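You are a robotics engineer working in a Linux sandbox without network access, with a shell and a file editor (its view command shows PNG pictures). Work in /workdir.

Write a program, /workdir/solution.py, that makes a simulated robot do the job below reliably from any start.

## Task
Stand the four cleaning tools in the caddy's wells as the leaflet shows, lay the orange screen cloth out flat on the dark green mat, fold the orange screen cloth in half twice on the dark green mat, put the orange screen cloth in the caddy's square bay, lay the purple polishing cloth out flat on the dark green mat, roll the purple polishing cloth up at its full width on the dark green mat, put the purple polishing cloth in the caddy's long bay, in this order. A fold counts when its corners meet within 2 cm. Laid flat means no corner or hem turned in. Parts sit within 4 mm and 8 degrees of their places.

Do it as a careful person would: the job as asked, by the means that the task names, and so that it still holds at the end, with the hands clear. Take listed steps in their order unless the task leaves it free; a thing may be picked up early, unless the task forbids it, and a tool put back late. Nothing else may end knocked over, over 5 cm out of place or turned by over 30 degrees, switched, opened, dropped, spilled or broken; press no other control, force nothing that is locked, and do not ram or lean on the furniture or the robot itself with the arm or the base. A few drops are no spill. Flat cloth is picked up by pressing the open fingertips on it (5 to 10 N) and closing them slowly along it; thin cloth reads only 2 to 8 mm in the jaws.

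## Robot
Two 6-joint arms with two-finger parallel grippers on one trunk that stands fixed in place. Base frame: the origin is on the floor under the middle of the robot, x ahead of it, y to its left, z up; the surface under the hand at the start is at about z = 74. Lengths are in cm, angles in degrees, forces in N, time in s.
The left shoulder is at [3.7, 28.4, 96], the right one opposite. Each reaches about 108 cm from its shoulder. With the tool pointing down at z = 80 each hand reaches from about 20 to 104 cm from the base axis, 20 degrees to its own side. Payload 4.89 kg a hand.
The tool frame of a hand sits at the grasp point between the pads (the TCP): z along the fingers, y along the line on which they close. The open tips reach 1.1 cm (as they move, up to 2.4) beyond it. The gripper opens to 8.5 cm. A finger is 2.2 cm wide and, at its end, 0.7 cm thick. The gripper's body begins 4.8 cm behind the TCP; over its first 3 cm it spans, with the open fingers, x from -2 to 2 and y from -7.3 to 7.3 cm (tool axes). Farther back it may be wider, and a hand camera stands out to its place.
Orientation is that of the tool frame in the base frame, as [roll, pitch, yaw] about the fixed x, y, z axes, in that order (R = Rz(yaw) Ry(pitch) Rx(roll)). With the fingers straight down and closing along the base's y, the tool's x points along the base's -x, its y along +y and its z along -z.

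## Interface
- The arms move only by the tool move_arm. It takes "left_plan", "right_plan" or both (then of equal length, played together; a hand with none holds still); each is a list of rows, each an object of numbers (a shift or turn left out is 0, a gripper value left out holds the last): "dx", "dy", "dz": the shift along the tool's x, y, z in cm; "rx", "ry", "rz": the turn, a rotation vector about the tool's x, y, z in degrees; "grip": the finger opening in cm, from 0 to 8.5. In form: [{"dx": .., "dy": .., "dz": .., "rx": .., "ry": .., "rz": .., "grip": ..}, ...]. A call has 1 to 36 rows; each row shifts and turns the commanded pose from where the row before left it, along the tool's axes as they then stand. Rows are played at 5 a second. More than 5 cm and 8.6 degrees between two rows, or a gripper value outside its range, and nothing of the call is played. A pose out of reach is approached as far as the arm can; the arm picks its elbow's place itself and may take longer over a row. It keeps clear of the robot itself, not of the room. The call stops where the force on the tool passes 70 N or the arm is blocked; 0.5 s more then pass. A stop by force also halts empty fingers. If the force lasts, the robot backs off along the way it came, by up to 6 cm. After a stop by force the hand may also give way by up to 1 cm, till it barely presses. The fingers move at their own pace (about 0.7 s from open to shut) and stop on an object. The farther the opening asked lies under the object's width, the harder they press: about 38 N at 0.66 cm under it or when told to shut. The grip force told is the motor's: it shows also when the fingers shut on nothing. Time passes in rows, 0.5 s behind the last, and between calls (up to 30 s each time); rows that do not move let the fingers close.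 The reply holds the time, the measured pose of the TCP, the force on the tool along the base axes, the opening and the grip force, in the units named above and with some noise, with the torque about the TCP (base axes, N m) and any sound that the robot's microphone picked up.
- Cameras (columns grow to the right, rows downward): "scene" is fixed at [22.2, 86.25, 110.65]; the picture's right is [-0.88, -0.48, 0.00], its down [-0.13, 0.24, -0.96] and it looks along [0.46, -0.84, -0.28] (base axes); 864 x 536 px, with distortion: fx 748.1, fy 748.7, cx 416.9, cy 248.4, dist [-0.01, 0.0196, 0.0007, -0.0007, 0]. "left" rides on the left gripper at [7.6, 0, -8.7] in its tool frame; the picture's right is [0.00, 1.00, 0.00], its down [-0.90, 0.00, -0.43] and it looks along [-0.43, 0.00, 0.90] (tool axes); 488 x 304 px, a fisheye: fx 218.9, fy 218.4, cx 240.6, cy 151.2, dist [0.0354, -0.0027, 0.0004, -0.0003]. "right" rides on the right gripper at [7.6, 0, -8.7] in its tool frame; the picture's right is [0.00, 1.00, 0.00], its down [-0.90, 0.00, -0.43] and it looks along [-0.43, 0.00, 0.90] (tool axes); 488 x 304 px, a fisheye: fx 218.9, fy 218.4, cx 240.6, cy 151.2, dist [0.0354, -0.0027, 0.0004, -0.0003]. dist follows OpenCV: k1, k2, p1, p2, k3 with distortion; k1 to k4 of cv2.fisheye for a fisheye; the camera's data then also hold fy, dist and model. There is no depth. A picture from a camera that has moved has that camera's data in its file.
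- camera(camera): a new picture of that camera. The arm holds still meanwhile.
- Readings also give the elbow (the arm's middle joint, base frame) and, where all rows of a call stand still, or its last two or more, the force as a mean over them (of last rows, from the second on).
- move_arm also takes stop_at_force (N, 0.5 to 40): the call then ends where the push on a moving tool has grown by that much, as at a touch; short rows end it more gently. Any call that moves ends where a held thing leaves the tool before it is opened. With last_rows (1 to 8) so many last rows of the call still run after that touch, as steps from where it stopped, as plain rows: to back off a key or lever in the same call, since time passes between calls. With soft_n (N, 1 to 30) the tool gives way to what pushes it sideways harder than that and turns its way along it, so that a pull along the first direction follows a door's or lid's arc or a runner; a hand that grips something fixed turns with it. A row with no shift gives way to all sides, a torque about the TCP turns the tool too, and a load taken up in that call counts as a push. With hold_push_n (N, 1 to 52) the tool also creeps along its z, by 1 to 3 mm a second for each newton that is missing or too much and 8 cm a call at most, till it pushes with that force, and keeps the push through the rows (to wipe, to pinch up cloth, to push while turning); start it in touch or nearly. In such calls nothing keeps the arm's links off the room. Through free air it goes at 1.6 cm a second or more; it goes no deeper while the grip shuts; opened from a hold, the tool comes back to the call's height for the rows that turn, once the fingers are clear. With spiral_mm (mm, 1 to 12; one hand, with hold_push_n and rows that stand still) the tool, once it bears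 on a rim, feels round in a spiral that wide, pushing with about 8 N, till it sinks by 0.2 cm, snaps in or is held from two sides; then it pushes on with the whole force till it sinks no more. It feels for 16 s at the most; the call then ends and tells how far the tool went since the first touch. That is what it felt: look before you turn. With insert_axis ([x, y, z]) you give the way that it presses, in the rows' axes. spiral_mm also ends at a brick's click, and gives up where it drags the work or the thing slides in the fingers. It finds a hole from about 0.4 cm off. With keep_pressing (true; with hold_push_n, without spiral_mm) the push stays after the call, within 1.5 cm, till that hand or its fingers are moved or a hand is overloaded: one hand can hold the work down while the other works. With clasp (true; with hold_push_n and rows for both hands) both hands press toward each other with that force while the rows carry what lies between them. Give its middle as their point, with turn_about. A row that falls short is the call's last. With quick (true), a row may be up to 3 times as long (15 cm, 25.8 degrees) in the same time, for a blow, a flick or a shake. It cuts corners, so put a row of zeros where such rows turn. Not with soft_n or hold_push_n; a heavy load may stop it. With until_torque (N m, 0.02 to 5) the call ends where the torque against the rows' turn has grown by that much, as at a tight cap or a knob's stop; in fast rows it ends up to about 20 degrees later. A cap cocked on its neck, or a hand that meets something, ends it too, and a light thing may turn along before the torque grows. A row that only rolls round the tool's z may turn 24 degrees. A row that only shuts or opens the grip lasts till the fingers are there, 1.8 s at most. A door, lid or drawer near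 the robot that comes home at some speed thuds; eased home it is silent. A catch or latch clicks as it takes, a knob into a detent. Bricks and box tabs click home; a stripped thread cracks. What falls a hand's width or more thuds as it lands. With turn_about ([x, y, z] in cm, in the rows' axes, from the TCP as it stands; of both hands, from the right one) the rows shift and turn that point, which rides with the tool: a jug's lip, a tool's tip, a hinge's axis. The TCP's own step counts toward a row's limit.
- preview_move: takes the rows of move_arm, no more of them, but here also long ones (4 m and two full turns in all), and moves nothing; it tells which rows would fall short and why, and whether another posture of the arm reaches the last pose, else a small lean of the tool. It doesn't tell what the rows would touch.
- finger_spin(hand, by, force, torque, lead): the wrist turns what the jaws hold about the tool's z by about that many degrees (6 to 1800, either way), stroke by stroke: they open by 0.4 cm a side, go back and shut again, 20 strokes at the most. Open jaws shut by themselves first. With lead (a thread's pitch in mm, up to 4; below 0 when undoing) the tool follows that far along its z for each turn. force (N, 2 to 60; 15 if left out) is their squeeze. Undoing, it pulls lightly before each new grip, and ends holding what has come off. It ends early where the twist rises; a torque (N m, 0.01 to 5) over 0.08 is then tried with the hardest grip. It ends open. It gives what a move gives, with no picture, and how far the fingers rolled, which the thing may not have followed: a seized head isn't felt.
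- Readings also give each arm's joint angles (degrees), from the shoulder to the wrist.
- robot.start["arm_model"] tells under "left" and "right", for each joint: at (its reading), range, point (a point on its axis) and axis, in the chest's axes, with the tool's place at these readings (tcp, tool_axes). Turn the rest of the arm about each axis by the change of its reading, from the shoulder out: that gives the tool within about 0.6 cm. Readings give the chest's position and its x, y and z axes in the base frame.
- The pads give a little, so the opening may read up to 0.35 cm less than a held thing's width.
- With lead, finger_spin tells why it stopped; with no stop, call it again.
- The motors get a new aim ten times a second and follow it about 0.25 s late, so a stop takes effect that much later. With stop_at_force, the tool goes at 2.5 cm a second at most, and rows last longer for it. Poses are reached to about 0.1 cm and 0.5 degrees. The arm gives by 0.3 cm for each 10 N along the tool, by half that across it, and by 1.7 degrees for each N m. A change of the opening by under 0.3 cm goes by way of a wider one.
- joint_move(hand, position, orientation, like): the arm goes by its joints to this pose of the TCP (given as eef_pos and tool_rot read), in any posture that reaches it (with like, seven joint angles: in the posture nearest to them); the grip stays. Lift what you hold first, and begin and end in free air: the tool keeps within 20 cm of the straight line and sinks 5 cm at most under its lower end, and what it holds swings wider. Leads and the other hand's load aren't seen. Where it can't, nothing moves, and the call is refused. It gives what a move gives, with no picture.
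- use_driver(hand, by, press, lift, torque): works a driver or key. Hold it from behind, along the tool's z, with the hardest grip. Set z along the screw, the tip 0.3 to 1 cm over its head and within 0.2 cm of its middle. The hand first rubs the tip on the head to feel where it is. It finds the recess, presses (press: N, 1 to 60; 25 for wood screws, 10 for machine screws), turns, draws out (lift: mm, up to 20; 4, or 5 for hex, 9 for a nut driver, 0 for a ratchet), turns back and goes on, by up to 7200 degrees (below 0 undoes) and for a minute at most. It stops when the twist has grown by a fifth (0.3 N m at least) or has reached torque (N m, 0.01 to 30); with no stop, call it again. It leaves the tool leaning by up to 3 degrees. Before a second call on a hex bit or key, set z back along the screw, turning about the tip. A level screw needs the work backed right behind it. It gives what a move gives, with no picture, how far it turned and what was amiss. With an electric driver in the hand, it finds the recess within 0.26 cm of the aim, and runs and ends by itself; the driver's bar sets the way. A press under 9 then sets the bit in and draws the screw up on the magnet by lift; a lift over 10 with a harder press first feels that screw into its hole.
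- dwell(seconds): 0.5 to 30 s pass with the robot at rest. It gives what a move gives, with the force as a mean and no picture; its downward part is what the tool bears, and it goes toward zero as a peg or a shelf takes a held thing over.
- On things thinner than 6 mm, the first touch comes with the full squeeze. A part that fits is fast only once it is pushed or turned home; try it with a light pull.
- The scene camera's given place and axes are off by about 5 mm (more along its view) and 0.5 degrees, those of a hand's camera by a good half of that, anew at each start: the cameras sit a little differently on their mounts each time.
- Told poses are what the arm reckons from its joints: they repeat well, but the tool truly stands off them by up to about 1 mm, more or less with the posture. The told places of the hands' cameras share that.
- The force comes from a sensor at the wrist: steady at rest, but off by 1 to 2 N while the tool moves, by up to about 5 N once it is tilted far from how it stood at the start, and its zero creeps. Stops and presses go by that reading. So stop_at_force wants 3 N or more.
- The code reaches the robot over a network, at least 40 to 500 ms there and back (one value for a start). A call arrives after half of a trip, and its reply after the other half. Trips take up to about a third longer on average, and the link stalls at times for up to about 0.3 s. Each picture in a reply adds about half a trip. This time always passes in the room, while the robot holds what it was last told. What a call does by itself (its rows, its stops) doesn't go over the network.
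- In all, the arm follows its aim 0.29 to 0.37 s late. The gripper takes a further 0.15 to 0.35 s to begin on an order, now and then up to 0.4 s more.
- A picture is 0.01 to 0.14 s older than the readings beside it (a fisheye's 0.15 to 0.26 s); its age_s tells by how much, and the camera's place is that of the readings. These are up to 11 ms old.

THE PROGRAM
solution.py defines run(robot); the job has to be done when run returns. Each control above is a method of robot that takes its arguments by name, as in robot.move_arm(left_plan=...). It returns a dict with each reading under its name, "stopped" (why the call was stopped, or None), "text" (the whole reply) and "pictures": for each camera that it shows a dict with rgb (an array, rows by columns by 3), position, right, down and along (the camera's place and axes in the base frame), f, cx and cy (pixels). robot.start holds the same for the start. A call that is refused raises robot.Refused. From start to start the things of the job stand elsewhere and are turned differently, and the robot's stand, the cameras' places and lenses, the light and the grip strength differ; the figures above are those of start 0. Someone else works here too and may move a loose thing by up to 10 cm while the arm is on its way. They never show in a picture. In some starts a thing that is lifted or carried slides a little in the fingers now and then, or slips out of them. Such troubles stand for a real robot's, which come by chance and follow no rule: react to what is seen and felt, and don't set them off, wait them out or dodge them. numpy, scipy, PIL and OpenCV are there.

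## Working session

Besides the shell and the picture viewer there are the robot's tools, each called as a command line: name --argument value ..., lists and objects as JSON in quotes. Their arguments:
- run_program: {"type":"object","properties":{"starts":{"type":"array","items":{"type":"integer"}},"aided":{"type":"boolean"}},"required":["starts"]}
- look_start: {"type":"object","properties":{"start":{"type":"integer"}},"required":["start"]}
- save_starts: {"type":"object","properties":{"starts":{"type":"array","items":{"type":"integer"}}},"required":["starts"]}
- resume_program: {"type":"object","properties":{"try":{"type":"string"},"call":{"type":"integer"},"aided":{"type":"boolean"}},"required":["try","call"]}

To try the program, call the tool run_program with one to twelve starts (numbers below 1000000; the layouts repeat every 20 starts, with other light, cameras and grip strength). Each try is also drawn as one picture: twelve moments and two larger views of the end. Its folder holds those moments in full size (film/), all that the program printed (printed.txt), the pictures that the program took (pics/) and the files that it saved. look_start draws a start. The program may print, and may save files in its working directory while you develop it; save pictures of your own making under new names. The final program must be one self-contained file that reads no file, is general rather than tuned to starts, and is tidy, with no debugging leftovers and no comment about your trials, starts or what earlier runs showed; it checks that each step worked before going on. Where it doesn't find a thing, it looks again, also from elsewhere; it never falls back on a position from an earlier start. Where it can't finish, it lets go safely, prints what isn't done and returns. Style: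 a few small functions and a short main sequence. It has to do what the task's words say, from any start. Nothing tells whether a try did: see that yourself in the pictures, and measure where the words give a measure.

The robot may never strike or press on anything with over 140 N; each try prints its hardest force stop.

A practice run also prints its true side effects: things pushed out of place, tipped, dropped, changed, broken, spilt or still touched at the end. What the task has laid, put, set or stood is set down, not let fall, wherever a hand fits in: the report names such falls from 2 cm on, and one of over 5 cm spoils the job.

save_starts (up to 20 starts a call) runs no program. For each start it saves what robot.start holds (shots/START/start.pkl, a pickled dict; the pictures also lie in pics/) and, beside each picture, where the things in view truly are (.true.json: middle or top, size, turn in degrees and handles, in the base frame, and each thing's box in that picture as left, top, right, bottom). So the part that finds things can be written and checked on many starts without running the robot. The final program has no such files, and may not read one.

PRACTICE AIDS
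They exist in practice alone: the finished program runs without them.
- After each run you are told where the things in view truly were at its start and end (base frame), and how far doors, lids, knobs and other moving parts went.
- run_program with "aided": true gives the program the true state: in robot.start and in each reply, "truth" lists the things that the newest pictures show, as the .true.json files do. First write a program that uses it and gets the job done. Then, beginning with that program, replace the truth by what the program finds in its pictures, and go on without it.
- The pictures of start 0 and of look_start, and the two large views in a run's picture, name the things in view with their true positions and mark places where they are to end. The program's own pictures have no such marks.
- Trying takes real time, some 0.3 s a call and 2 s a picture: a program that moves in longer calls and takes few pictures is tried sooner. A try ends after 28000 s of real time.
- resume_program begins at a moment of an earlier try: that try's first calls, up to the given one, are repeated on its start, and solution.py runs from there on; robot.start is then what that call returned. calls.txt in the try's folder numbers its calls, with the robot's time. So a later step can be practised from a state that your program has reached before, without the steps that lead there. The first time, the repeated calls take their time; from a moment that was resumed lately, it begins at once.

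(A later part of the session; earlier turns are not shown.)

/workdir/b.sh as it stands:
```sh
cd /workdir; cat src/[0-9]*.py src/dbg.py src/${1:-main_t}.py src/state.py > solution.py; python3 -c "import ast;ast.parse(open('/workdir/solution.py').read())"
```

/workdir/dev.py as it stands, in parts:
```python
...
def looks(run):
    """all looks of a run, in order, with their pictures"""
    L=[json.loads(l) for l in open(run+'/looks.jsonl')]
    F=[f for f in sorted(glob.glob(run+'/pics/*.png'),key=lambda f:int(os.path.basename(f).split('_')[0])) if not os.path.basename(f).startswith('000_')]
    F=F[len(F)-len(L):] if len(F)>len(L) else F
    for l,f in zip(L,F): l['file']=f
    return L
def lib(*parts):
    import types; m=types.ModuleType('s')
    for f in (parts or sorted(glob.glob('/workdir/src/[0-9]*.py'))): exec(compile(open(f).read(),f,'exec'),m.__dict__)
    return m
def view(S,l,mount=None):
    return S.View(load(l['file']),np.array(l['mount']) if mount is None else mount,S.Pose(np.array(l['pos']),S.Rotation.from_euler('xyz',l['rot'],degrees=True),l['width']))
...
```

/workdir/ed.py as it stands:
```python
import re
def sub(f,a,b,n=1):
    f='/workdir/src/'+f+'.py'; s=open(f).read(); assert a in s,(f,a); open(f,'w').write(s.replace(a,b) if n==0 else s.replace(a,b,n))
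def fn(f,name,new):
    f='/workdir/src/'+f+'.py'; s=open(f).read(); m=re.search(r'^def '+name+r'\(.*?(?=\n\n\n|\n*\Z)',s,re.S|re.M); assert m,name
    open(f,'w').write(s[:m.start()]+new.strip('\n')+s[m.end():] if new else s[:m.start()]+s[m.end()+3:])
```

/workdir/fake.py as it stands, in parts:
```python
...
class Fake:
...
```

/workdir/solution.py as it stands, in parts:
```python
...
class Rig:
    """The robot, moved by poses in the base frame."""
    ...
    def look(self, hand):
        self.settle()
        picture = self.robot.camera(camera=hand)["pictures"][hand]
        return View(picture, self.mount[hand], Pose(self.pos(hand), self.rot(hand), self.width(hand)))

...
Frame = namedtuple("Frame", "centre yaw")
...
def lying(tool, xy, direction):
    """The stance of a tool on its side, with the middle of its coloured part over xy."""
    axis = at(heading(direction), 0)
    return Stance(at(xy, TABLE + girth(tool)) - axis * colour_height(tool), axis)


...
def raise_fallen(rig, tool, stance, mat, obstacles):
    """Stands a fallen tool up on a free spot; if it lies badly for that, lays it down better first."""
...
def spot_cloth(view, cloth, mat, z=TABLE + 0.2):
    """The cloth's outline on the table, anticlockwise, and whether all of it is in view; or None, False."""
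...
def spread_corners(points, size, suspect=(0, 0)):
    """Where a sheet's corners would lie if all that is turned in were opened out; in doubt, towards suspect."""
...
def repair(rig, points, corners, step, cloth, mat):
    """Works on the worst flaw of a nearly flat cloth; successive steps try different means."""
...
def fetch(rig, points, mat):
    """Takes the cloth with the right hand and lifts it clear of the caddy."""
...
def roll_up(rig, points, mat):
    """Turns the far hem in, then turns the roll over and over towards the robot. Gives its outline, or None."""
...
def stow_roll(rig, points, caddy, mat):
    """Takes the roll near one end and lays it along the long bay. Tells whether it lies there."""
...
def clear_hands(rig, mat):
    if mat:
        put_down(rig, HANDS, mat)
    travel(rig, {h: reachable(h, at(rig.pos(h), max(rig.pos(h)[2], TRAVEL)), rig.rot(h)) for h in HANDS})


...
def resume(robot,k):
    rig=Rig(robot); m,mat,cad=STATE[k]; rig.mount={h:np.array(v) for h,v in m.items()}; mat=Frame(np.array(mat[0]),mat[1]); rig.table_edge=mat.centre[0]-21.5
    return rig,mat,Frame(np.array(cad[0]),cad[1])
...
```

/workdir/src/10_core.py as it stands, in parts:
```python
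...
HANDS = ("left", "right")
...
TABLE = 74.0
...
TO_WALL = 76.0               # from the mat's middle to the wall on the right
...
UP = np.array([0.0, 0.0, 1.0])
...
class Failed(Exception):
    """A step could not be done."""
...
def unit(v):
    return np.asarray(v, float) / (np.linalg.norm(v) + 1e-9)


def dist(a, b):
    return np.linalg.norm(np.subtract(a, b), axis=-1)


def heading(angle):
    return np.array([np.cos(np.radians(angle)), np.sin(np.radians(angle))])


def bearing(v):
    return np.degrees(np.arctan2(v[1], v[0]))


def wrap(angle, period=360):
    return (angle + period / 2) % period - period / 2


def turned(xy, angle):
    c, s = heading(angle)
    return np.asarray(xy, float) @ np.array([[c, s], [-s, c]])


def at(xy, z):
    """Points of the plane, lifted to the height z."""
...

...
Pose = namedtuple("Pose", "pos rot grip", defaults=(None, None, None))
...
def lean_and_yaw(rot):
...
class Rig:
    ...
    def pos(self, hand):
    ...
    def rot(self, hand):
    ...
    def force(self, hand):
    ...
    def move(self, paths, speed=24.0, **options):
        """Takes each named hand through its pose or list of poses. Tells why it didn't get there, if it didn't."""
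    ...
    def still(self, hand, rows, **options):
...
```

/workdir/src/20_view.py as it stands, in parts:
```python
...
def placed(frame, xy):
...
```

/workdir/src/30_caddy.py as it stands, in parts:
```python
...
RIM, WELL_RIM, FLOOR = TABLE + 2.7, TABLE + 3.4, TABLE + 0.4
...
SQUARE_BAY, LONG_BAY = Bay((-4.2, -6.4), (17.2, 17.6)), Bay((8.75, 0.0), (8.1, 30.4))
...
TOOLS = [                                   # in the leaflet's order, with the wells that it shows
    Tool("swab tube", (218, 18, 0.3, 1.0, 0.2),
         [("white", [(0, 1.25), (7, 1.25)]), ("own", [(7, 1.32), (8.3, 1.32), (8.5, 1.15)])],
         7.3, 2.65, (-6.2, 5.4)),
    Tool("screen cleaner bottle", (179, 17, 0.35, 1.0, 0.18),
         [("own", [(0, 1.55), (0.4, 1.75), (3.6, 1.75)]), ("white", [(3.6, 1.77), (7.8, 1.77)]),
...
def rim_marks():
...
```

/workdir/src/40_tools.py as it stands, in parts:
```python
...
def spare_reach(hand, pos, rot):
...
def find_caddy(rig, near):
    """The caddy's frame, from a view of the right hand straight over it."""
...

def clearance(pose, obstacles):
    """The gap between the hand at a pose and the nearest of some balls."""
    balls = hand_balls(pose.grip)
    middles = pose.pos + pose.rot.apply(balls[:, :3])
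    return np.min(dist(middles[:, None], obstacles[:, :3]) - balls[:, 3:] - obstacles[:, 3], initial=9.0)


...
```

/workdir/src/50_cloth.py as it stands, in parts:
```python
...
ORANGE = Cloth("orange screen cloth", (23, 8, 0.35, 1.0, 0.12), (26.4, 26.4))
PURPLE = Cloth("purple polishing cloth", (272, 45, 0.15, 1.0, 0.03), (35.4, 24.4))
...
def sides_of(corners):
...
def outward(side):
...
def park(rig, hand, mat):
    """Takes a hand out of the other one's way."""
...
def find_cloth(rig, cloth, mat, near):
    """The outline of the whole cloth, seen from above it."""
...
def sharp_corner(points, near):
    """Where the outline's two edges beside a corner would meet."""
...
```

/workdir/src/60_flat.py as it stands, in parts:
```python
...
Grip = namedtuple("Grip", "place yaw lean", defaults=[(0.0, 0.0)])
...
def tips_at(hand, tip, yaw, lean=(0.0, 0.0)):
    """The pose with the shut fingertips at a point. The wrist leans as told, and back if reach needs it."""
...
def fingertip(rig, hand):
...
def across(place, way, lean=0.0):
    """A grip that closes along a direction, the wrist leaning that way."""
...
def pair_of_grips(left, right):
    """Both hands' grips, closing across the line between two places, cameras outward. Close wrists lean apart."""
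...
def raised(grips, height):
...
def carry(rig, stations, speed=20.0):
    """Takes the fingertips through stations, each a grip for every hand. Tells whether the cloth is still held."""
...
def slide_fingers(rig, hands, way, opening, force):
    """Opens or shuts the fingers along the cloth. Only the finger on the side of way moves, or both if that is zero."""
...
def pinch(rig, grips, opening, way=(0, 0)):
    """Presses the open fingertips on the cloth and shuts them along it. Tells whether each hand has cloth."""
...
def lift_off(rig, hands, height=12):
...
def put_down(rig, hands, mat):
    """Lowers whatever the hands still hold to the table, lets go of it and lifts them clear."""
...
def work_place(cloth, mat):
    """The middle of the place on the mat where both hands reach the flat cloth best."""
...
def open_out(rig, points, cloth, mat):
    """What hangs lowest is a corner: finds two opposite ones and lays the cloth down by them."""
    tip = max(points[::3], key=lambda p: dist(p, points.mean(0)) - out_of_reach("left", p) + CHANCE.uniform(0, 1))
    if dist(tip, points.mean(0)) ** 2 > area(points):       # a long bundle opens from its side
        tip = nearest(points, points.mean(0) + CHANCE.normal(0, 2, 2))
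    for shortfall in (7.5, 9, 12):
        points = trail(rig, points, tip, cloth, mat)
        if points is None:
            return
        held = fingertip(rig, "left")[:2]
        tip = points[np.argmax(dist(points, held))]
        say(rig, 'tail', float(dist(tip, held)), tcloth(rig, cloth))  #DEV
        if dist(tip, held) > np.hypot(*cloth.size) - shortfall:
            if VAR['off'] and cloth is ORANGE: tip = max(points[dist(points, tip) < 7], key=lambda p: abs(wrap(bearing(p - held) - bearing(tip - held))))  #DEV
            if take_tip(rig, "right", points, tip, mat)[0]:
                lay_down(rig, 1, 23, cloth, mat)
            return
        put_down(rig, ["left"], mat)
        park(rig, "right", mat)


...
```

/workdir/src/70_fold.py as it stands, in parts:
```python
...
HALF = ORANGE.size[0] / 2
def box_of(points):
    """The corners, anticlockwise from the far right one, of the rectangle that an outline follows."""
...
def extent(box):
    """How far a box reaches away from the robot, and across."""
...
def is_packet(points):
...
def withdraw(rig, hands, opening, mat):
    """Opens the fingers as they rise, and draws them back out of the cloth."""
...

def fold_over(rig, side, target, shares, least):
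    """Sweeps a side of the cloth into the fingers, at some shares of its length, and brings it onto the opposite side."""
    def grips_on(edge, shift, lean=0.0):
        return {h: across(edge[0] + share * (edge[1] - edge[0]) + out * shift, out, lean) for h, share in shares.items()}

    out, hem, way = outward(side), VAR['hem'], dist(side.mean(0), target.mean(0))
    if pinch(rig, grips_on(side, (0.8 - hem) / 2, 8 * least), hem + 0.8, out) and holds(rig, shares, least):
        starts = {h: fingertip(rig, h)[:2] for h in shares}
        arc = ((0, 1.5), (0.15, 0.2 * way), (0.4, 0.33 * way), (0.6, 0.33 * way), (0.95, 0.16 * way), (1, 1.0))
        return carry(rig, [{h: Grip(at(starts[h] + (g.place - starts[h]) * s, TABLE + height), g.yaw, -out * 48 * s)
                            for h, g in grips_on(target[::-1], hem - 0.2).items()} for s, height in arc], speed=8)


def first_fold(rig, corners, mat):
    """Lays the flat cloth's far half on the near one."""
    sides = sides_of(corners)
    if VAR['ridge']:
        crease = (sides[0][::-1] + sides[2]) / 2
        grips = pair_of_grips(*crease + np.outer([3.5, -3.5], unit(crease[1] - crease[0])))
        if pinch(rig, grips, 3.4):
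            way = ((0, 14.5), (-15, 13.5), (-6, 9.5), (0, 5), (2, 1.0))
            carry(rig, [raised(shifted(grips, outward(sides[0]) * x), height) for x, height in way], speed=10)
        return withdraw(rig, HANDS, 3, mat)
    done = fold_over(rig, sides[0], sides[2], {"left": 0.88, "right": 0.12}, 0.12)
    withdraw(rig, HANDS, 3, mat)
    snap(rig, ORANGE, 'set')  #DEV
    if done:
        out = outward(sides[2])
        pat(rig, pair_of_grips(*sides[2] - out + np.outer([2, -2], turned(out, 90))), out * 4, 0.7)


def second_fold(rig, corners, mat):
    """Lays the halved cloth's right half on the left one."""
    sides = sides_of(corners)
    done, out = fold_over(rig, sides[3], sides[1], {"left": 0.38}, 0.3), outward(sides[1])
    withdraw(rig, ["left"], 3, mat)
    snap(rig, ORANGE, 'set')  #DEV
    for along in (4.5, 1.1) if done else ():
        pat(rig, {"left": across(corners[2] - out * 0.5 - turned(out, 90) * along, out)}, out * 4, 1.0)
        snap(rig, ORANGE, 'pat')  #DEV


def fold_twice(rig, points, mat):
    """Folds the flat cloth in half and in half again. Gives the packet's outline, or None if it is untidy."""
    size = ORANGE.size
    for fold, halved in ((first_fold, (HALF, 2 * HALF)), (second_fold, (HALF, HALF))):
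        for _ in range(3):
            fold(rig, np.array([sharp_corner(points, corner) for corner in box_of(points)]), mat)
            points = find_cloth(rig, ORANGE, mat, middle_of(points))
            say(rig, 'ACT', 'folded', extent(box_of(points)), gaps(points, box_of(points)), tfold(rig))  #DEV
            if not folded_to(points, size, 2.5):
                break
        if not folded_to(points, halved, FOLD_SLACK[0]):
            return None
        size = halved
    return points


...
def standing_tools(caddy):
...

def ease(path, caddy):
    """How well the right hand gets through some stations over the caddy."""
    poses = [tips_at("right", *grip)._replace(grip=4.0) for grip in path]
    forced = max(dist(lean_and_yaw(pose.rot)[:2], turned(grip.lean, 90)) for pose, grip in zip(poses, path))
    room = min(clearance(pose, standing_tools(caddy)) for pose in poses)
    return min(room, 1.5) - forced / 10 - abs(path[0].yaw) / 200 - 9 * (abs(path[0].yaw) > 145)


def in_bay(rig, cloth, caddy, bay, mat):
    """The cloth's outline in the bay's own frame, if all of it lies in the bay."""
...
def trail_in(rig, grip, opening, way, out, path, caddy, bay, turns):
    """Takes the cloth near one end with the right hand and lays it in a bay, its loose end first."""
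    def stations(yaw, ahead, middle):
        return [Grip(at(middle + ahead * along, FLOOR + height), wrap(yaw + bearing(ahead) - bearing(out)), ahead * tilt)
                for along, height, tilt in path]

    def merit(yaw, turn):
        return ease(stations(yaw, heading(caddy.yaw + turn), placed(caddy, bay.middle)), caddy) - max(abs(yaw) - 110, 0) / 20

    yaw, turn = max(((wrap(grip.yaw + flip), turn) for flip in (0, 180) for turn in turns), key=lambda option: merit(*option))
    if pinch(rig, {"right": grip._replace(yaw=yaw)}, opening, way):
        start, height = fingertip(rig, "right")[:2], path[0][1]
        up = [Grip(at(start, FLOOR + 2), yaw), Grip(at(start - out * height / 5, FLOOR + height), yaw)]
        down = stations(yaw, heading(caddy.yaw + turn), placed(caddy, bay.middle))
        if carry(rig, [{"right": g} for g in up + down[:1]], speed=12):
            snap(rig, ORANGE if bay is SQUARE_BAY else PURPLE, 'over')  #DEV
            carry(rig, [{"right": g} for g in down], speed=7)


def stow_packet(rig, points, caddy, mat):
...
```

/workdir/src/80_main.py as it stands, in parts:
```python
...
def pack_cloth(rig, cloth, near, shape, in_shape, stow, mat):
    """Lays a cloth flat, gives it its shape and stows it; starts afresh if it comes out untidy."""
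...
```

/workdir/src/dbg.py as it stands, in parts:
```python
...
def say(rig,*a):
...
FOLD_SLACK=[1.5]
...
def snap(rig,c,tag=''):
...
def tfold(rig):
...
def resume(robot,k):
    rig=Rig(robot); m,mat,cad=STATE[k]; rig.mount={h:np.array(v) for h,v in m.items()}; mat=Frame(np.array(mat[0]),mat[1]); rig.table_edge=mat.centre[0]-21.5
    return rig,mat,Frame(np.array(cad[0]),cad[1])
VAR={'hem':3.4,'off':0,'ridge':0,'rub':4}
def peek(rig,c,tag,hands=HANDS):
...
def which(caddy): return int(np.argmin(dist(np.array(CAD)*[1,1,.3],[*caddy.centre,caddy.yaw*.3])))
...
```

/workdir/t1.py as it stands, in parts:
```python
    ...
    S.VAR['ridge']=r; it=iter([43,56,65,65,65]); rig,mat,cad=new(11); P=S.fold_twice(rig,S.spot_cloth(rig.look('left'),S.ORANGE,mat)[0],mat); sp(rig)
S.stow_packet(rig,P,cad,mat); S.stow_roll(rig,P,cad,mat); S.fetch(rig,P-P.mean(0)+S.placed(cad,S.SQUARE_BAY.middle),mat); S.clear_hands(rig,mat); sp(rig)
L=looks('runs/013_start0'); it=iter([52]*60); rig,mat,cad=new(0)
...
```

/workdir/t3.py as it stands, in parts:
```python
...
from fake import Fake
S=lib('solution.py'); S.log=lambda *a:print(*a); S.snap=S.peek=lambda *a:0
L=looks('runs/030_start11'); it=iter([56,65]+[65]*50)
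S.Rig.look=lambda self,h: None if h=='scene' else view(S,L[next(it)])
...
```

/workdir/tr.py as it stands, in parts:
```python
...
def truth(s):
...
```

```bash
cd /workdir && cat > e36.py <<'EOF'
from ed import *
sub('40_tools','def clearance(pose, obstacles):','''def caddy_balls(caddy):
    rims, wells = (placed(caddy, places) for places in (rim_marks()[0], [tool.well for tool in TOOLS]))
    return np.vstack([np.insert(at(rims, RIM - 0.3), 3, 0.3, 1), np.insert(at(wells, WELL_RIM - 2), 3, 2.0, 1)])


def clearance(pose, obstacles):''')
sub('dbg',"rig.table_edge=mat.centre[0]-21.5","ROOM['wall']=mat.centre[1]-TO_WALL")
sub('dbg',"VAR={'hem':3.4,'off':0,'ridge':0,'rub':4}","VAR={'open':5,'tilt':45,'stow':'F'}")
sub('60_flat',"""            if VAR['off'] and cloth is ORANGE: tip = max(points[dist(points, tip) < 7], key=lambda p: abs(wrap(bearing(p - held) - bearing(tip - held))))  #DEV\n""","")
fn('70_fold','first_fold','')
fn('70_fold','second_fold','')
fn('70_fold','fold_over','''
def fold(rig, grips, opening, out, tilt, mat):
    """Lifts the cloth by its middle, so that its halves hang against each other, and lays it down, crease towards out."""
    hang = HALF - opening / 2
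    way = ((0, hang + 2.5, 0), (-16, hang + 1.5, 0), (-6, hang - 2, 0), (0.5, 5.5, 0), (4, 2.5, tilt / 2), (5.5, 1.0, tilt))
    if pinch(rig, grips, opening):
        if len(grips) == 1: carry(rig, [raised(grips, hang + 2.5)], speed=10); snap(rig, ORANGE, 'hang2')  #DEV
        carry(rig, [{h: Grip(at(g.place + out * ahead, TABLE + height), g.yaw, g.lean + out * lean) for h, g in grips.items()}
                    for ahead, height, lean in way], speed=10)
    withdraw(rig, grips, 3, mat)


def first_fold(rig, sides, mat):
    out = outward(sides[0])
    crease = (sides[0][::-1] + sides[2]) / 2 - out * 0.2
    fold(rig, pair_of_grips(*crease + np.outer([3.5, -3.5], unit(crease[1] - crease[0]))), 3.4, out, 0, mat)


def second_fold(rig, sides, mat):
    out = unit(outward(sides[1]) - outward(sides[3]) + 2 * turned(outward(sides[2]), -90))
    fold(rig, {"left": across(sides.mean((0, 1)), out)}, VAR['open'], out, VAR['tilt'], mat)
''')
sub('70_fold',"for fold, halved in","for halve, halved in")
sub('70_fold',"fold(rig, np.array([sharp_corner(points, corner) for corner in box_of(points)]), mat)","halve(rig, sides_of(np.array([sharp_corner(points, corner) for corner in box_of(points)])), mat)")
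fn('70_fold','ease','''
def ease(path, caddy):
    """How well the right hand gets through some stations over the caddy."""
    poses = [tips_at("right", *grip)._replace(grip=4.0) for grip in path]
    forced = max(dist(lean_and_yaw(pose.rot)[:2], turned(grip.lean, 90)) for pose, grip in zip(poses, path))
    room = min(min(clearance(pose, standing_tools(caddy)), spare_reach("right", *pose[:2]) + 1.5) for pose in poses)
    return min(room, 1.5) - forced / 10 - abs(path[0].yaw) / 200 - 9 * (abs(path[0].yaw) > 145)
''')
sub('70_fold','''"""Takes the cloth near one end with the right hand and lays it in a bay, its loose end first."""''','''"""Takes the cloth near one end with the right hand and lays it in a bay, loose end first. Gives the way it was drawn."""''')
sub('70_fold','''            carry(rig, [{"right": g} for g in down], speed=7)
''','''            carry(rig, [{"right": g} for g in down], speed=7)
    return heading(caddy.yaw + turn)
''')
fn('70_fold','stow_packet','''
def feel_height(rig, hand, grip):
    """The height at which the shut fingertips press lightly on the cloth."""
    def pose(height):
        return tips_at(hand, at(grip.place, height), grip.yaw)._replace(grip=0)

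    height = max(fingertip(rig, hand)[2], FLOOR + 2.2)
    rig.move({hand: [Pose(rig.pos(hand) + UP * (height - fingertip(rig, hand)[2])), pose(min(height, FLOOR + 15)), pose(FLOOR + 2.2)]})
    rig.move({hand: pose(TABLE - 0.5)}, speed=1.5, stop_at_force=3)
    rig.feel = [round(float(fingertip(rig, hand)[2] - TABLE), 2), round(float(rig.force(hand)[2]), 1)]  #DEV
    rig.still(hand, 5, hold_push_n=4)
    rig.feel += [round(float(fingertip(rig, hand)[2] - TABLE), 2), round(float(rig.force(hand)[2]), 1), np.round(fingertip(rig, hand)[:2], 2).tolist()]  #DEV
    return fingertip(rig, hand)[2]


def corners_meet(rig, hand, box, corner):
    """Feels whether all four layers reach into the packet's loose corner."""
    inward = unit(box.mean(0) - corner)
    yaw = wrap(bearing(inward) + 90, 180)
    if hand == "right":
        yaw = max(wrap(yaw + np.arange(0, 360, 90)), key=lambda y: ease([Grip(at(corner + inward, FLOOR), y)], rig.caddy) - abs(wrap(y - yaw, 180)) / 200)
    heights = []
    for depth in (4.5, 2.2, 1.5, 0.8) + (-2.5,) * (hand == "left"):
        heights.append(feel_height(rig, hand, Grip(corner + inward * depth, yaw)))
        say(rig, 'FEEL', depth, float(yaw), rig.feel)  #DEV
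    lift_off(rig, [hand])
    snap(rig, ORANGE, 'felt')  #DEV
    say(rig, 'FELT', np.subtract(heights, heights[0]), lean_and_yaw(rig.rot(hand)), tfold(rig))  #DEV
    return heights[2] > heights[0] - 0.04


def stow_packet(rig, points, caddy, mat):
    """Takes the folded cloth by its last crease and draws it over the rim into the square bay. Tells whether it lies there."""
    crease = sides_of(box_of(points))[1]
    outer, inner = {'F': (-1.3, 3.3), 'G': (-1.3, 5.2), 'K': (1.2, 6.2)}[VAR['stow']]
    out, hang = outward(crease), 13.7 - inner
    path = [(-14.5, 27, 0), (-14.5, hang + 1.2, 0)]
    path += [(-8.6 + x * (hang - 3.3), 2.3 + z * (hang - 3.3), 0) for x, z in ((0, 1), (0.55, 0.8), (0.93, 0.42))]
    path += [(hang - 10, 3.5, 0), (hang - 6.6, 2, 0), (hang - 6.1, 0.8, 0)]
    rig.path = path  #DEV
    grip = across(crease.mean(0) - out * (outer + inner) / 2, out, 17 / (inner - outer) * (outer < 0))
    ahead = trail_in(rig, grip, inner - outer, out, out, path, caddy, SQUARE_BAY, (0, 180))
    rig.ahead, rig.yaw = ahead, lean_and_yaw(rig.rot("right"))[3]; snap(rig, ORANGE, 'landed')  #DEV
    if outer > 0 and fingertip(rig, "right")[2] < TABLE + 5:
        slide_fingers(rig, ["right"], ahead, inner - outer, 4)
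        lift_off(rig, ["right"])
    else:
        withdraw(rig, ["right"], 3, mat)
    points = in_bay(rig, ORANGE, caddy, SQUARE_BAY, mat)
    if points is None or not is_packet(points):
        return False
    box = placed(caddy, box_of(points) + SQUARE_BAY.middle)
    rig.box = box  #DEV
    return corners_meet(rig, "right", box, max(box, key=lambda corner: corner @ (turned(ahead, 90) - ahead)))
''')
EOF
python3 e36.py && cat > src/main_f.py <<'EOF'
PATIENCE=1350; FOLD_SLACK[0]=3
def spread(rig):
    K=np.array(rig.truth[ORANGE.name]['own_corners']); return dist(K[:,None],K).max()
def unstow(rig,mat):
    crease=max(sides_of(rig.box),key=lambda s:outward(s)@rig.ahead); out=outward(crease)
    g=Grip(crease.mean(0)-out*3.7,rig.yaw)
    if clearance(tips_at('right',at(g.place,FLOOR),g.yaw)._replace(grip=5),standing_tools(rig.caddy))<0.3: return None
    yaw=wrap(rig.yaw+90-bearing(out)); spot=work_place(ORANGE,mat); say(rig,'ACT','unstow')
    if abs(yaw)>100: return None
    if pinch(rig,{'right':g},5,out):
        L=7.5; way=((-16,27),(-16,L+2),(-8,L-1),(-2,4),(1,2),(1.5,0.8))
        carry(rig,[raised({'right':g},27)]+[{'right':Grip(at(spot+[0,y],TABLE+h),yaw)} for y,h in way],speed=10)
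        if fingertip(rig,'right')[2]<TABLE+4: slide_fingers(rig,['right'],(0,1),5,4); lift_off(rig,['right'])
    put_down(rig,HANDS,mat); lift_off(rig,['right'])
    P=find_cloth(rig,ORANGE,mat,spot); say(rig,'ACT','back',extent(box_of(P)),tfold(rig)); return P
def after_tools(rig,mat):
    k=which(rig.caddy); say(rig,'TOOLS',k)
    pickle.dump((rig.mount,tuple(mat),tuple(rig.caddy)),open('state.pkl','wb'))
    near=mat.centre+[-7,33]; purple=k in (5,11,14,17)
    for n in range(9):
        if rig.state['clock']>(600 if purple else 1200): break
        VAR.update(open=(5,7)[(k+n)%2],tilt=(45,0)[(k//2+n//2)%2]); say(rig,'VAR',VAR)
        P=fold_twice(rig,lay_flat(rig,ORANGE,mat,near),mat); near=mat.centre
        if P is None: continue
        box=box_of(P); corners_meet(rig,'left',box,box[3])
        for j in range(2):
            if P is None or (spread(rig)>4.5 and not purple): break
            VAR['stow']='FGK'[(k+n+j)%3]; say(rig,'VAR',VAR)
            park(rig,'left',mat); rig.caddy=find_caddy(rig,rig.caddy.centre); rig.box=None
            stow_packet(rig,P,rig.caddy,mat); near=placed(rig.caddy,SQUARE_BAY.middle)
            if j or rig.box is None or spread(rig)>3.5 or rig.state['clock']>1350: break
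            P=unstow(rig,mat)
            if P is not None: near=mat.centre
    if purple and near[1]<mat.centre[1]-20: pack_cloth(rig, PURPLE, mat.centre + [16, 32], roll_up, is_roll, stow_roll, mat)
    raise Failed('END')
_lf=lay_flat
def lay_flat(rig,*a):
    P=_lf(rig,*a); say(rig,'FLAT'); return P
main=job
EOF
sh b.sh main_f; cat fake.py; cat src/state.py | cut -c1-300; cat sm.py ly.py lb.py
```

```text
"""kinematic stand-in for the robot: checks that rows are legal and code runs"""
import numpy as np
from scipy.spatial.transform import Rotation as R
class Fake:
    class Refused(Exception): pass
    def __init__(s):
        s.p={'left':np.array([60,19,103.]),'right':np.array([53,-17,103.])}; s.r={h:R.from_euler('y',180,degrees=True) for h in s.p}; s.g={h:8.5 for h in s.p}; s.t=0; s.start=s.st(); s.trace=[]
    def st(s):
        d=dict(clock=s.t,stopped=None,text='clock')
        for h in s.p: d.update({h+'_eef_pos':s.p[h].tolist(),h+'_tool_rot':s.r[h].as_euler('xyz',degrees=True).tolist(),h+'_grip_width':max(s.g[h],.24),h+'_grip_force':0,h+'_contact_force':[0,0,0]})
        return d
    def dwell(s,seconds): s.t+=seconds; return s.st()
    def move_arm(s,left_plan=None,right_plan=None,**o):
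        if left_plan and right_plan: assert len(left_plan)==len(right_plan)
        for h,P in (('left',left_plan),('right',right_plan)):
            for r in P or []:
                d=np.array([r.get(k,0) for k in('dx','dy','dz')]); w=np.array([r.get(k,0) for k in('rx','ry','rz')],float)
                q=3 if o.get('quick') else 1
                assert np.linalg.norm(d)<=5*q and np.linalg.norm(w)<=8.6*q and 0<=r.get('grip',0)<=8.5,(r,)
                assert all(type(x) in (int,float) for x in r.values()),r
                s.p[h]=s.p[h]+s.r[h].apply(d); s.r[h]=s.r[h]*R.from_rotvec(w,degrees=True); s.g[h]=r.get('grip',s.g[h]); s.trace.append((h,s.p[h],s.r[h],s.g[h]))
        s.t+=len(left_plan or right_plan)/5+.7
        return s.st()
STATE[0]=({'left': [0.37406426317661773, 0.12196876341375679, -0.029467424297427713, 0.013911456842969154, 0.15293106867528686, 0.11852778738738864], 'right': [-0.10159019011939448, 0.4329280453290035, 0.13857233885416362, -0.01837109946997754, -0.4459925822638505, 0.32950077769399866]}, ([64.852984
STATE[8]=({'left': [0.14380518733802455, 0.12653293474608546, -0.16218919887547198, 0.11018919411366249, 0.09610215751938025, 0.37864268661316564], 'right': [0.08703197890324105, -0.15696217367959606, -0.11953502976836763, -0.12977218375176403, -0.12342760693291875, -0.09748983541583614]}, ([59.8071
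STATE[11]=({'left': [-0.010152652759599864, 0.0508552033018388, -0.47598888957698654, -0.14522007929578584, 0.022800383221800665, 0.1388501606115275], 'right': [0.356990262363601, 0.16057640386871277, -0.334811766014577, 0.08140749928094, 0.2656406394517403, 0.5331133429818675]}, ([74.87153397707903
import sys,re,glob
# one-line-per-start summary
for d in sorted(glob.glob(f'runs/{sys.argv[1]}_*'),key=lambda d:int(d.split('start')[1])):
    o=[];last=''
    for l in open(d+'/log.txt'):
        m=re.match(r'\[(\d+)s/\d+ p(\d+)\] (.*)',l)
        if 'CRASH' in l or 'Error' in l or 'Failed:' in l: o.append(l.strip()[:80])
        if not m: continue
        t,p,r=m.groups()
        if r.startswith(('orange','purple')): w=r.split(); last=f"{w[1][1:-1]}/{w[2][1:] if w[2][0]=='0' else w[2]}"
        elif r.startswith('ACT folded') or r.startswith('ACT bay'): o.append(r.split()[1]+re.sub(r'\s+',' ',(re.search(r'TF (\[.*\])',r) or [0,r[4:]])[1]))
        elif r.startswith('ACT rolled'): o.append(r[4:])
        elif r.startswith('ACT'): o.append(f"{last} {r.split()[1]}"); last=''
        elif r.startswith('ends'): o.append('/'.join(str(round(x)) for x in eval(r[5:r.index(']')+1])))
        elif r.startswith(('TOOLS','FLAT','STOWED','DONE','fallen','moved','slide')): o.append(f"{last} <{t}s p{p} {r[:12]}>"); last=''
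    print(d.split('start')[1]+':',' '.join(o),f'END {t}')
import sys,re
from dev import *
S=lib()
# ly.py RUN : corners by layer relative to the bottom corner, through fold 1, fold 2, pats and bay
for run in sorted(glob.glob(f'runs/{sys.argv[1]}_*'),key=lambda d:int(d.split('start')[1])):
  A={}
  for m in re.finditer(r'p(\d+)\] (?:(?:ACT|SNAP) (\S+)|(FLAT))',open(run+'/log.txt').read()): A[int(m[1])-1]=m[2] or m[3]
  order=None
  for l in looks(run):
    t=tru(l).get(S.ORANGE.name); tag=A.get(l['n'])
    if not t or l['cloth']!=S.ORANGE.name: continue
    K=np.array(t['own_corners'])
    if tag=='FLAT':
        c=K.mean(0); order=[int(np.argmax((K-c)[:,:2]@d)) for d in ((-1,1),(1,1),(1,-1),(-1,-1))]; print('--',run[-7:],l['n']); NL=K[order[0]]
    if order and tag in sys.argv[2].split(','):
        K=K[order]; f=lambda v:'('+','.join(f'{x:.1f}' for x in v)+')'
        if S.dist(K[0],K[2])>20: print('  ',tag,'L',f(K[1]-K[0]),'R',f(K[2]-K[3]))
        else: print('  ',tag,'moved',f(K[0]-NL) if tag!='bay' else '',*[f(K[i]-K[0]) for i in (1,2,3)])
import sys,re
from dev import *
S=lib()
# lb.py RUN : corner offsets by layer (across, along-out-of-packet, z) on the mat, hanging, in the bay
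f=lambda v:'('+','.join(f'{x:.1f}' for x in v)+')'
for run in sorted(glob.glob(f'runs/{sys.argv[1]}_*'),key=lambda d:int(d.split('start')[1])):
  A={}
  for m in re.finditer(r'p(\d+)\] (?:(?:ACT|SNAP) (\S+)|(FLAT))',open(run+'/log.txt').read()): A[int(m[1])-1]=m[2] or m[3]
  for l in looks(run):
    t=tru(l).get(S.ORANGE.name); tag=A.get(l['n'])
    if not t or l['cloth']!=S.ORANGE.name: continue
    K=np.array(t['own_corners'])
    if tag=='FLAT': c=K.mean(0); order=[int(np.argmax((K-c)[:,:2]@d)) for d in ((-1,1),(1,1),(1,-1),(-1,-1))]
    if tag=='folded': M=K[order]
    if tag=='over': H=K[order]
    if tag=='bay':
        cad=S.Frame(*pickle.load(open(run+'/state.pkl','rb'))[2]); mid=S.placed(cad,S.SQUARE_BAY.middle)
        yaw=min((cad.yaw+t for t in (0,90,180,270)),key=lambda a:S.heading(a)@(H.mean(0)[:2]-mid))+90
        loc=lambda K:np.c_[S.turned(K[:,:2]-mid,-yaw),K[:,2]]
        H,B=loc(H),loc(K[order])
        print(run[-7:],l['n'],'mat',*map(f,M[1:]-M[0]),'| hang',f(H[0]-[0,11,101.4]),*map(f,H[1:]-H[0]),'| bay',f(B[0]-[0,0,74.4]),*map(f,B[1:]-B[0]))
```

```bash
cd /workdir && cat > t1.py <<'EOF'
from dev import *
from fake import Fake
import itertools
S=lib('solution.py'); S.log=lambda *a:print(*a[2:4],end=' | ') if a[1] in('ACT','tail','FELT') or 'SHORT' in a[0] else 0
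S.snap=S.peek=lambda *a:0; S.FOLD_SLACK[0]=99
def new(k):
    rig,mat,cad=S.resume(Fake(),k); rig.caddy=cad; return rig,mat,cad
def sp(rig): print('reach',round(min(S.spare_reach(h,p,r) for h,p,r,g in rig.robot.trace),1),'t',round(rig.robot.t))
L=looks('runs/013_start8'); rig,mat,cad=new(8); it=iter([35,37,37,39,39,39,39,41,42,43,46,47,48,48,48]+[48]*50)
S.Rig.look=lambda self,h: None if h=='scene' else view(S,L[next(it)])
P=S.lay_flat(rig,S.ORANGE,mat,mat.centre+[-7,30]); sp(rig)
L=looks('runs/030_start10'); it=iter([40]*9); rig,mat,cad=new(8); Q=S.spot_cloth(rig.look('left'),S.ORANGE,S.Frame(np.array([55,0]),0))[0]
for k in range(4): S.repair(rig,Q,S.spread_corners(Q,S.ORANGE.size),k,S.ORANGE,mat)
sp(rig)
L=looks('runs/030_start11')
it=iter([43,56,65,65,65]+[65]*50); rig,mat,cad=new(11); P=S.fold_twice(rig,S.spot_cloth(rig.look('left'),S.ORANGE,mat)[0],mat); sp(rig)
b=S.box_of(P); S.corners_meet(rig,'left',b,b[3]); ib=S.in_bay; S.in_bay=lambda *a:P-P.mean(0)
for k,v in zip((0,8,11),'FGK'):
    rig,_,cad=new(k); S.VAR['stow']=v; S.stow_packet(rig,P,cad,mat); S.unstow(rig,mat); sp(rig)
S.in_bay=ib
S.stow_roll(rig,P,cad,mat); S.fetch(rig,P-P.mean(0)+S.placed(cad,S.SQUARE_BAY.middle),mat); S.clear_hands(rig,mat); sp(rig)
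for d in (0,170): S.raise_fallen(rig,S.TOOLS[2],S.lying(S.TOOLS[2],cad.centre,d),mat,cad,S.standing_tools(cad)[:3]); sp(rig)
L=looks('runs/013_start0'); it=iter([52]*60); rig,mat,cad=new(0)
S.roll_up(rig,S.find_cloth(rig,S.PURPLE,mat,mat.centre),mat); sp(rig)
EOF
python3 t1.py
```

```text
open | hang 18.0 | 37.81  | lay | lay | lay | open | hang 18.0 | 34.85  | drag | pat2 | smooth2 | reach 3.8 t 302
drag | pat2 | smooth2 | unroll2 | reach -1.2 t 68
folded [13.53, 27.04] | folded [13.85, 13.97] | reach 3.2 t 51
[0.0, 0.0, 0.0, 0.0, 0.0] [0.0, 0.0, 0.0, -44.53] | [0.0, 0.0, 0.0, 0.0] [-0.0, 0.0, -0.0, -87.52] | unstow | back [13.85, 13.97] | reach 2.3 t 99
[0.0, 0.0, 0.0, 0.0] [0.0, 0.0, 0.0, 52.68] | unstow | back [13.85, 13.97] | reach 3.4 t 93
[0.0, 0.0, 0.0, 0.0] [0.0, -0.0, 0.0, -81.26] | unstow | back [13.85, 13.97] | reach 5.5 t 91
bay [85.56, 45.37] | reach 0.3 t 150
reach 0.3 t 159
reach 0.3 t 166
rolled [35.79, 24.67] | reach 6.1 t 192
```

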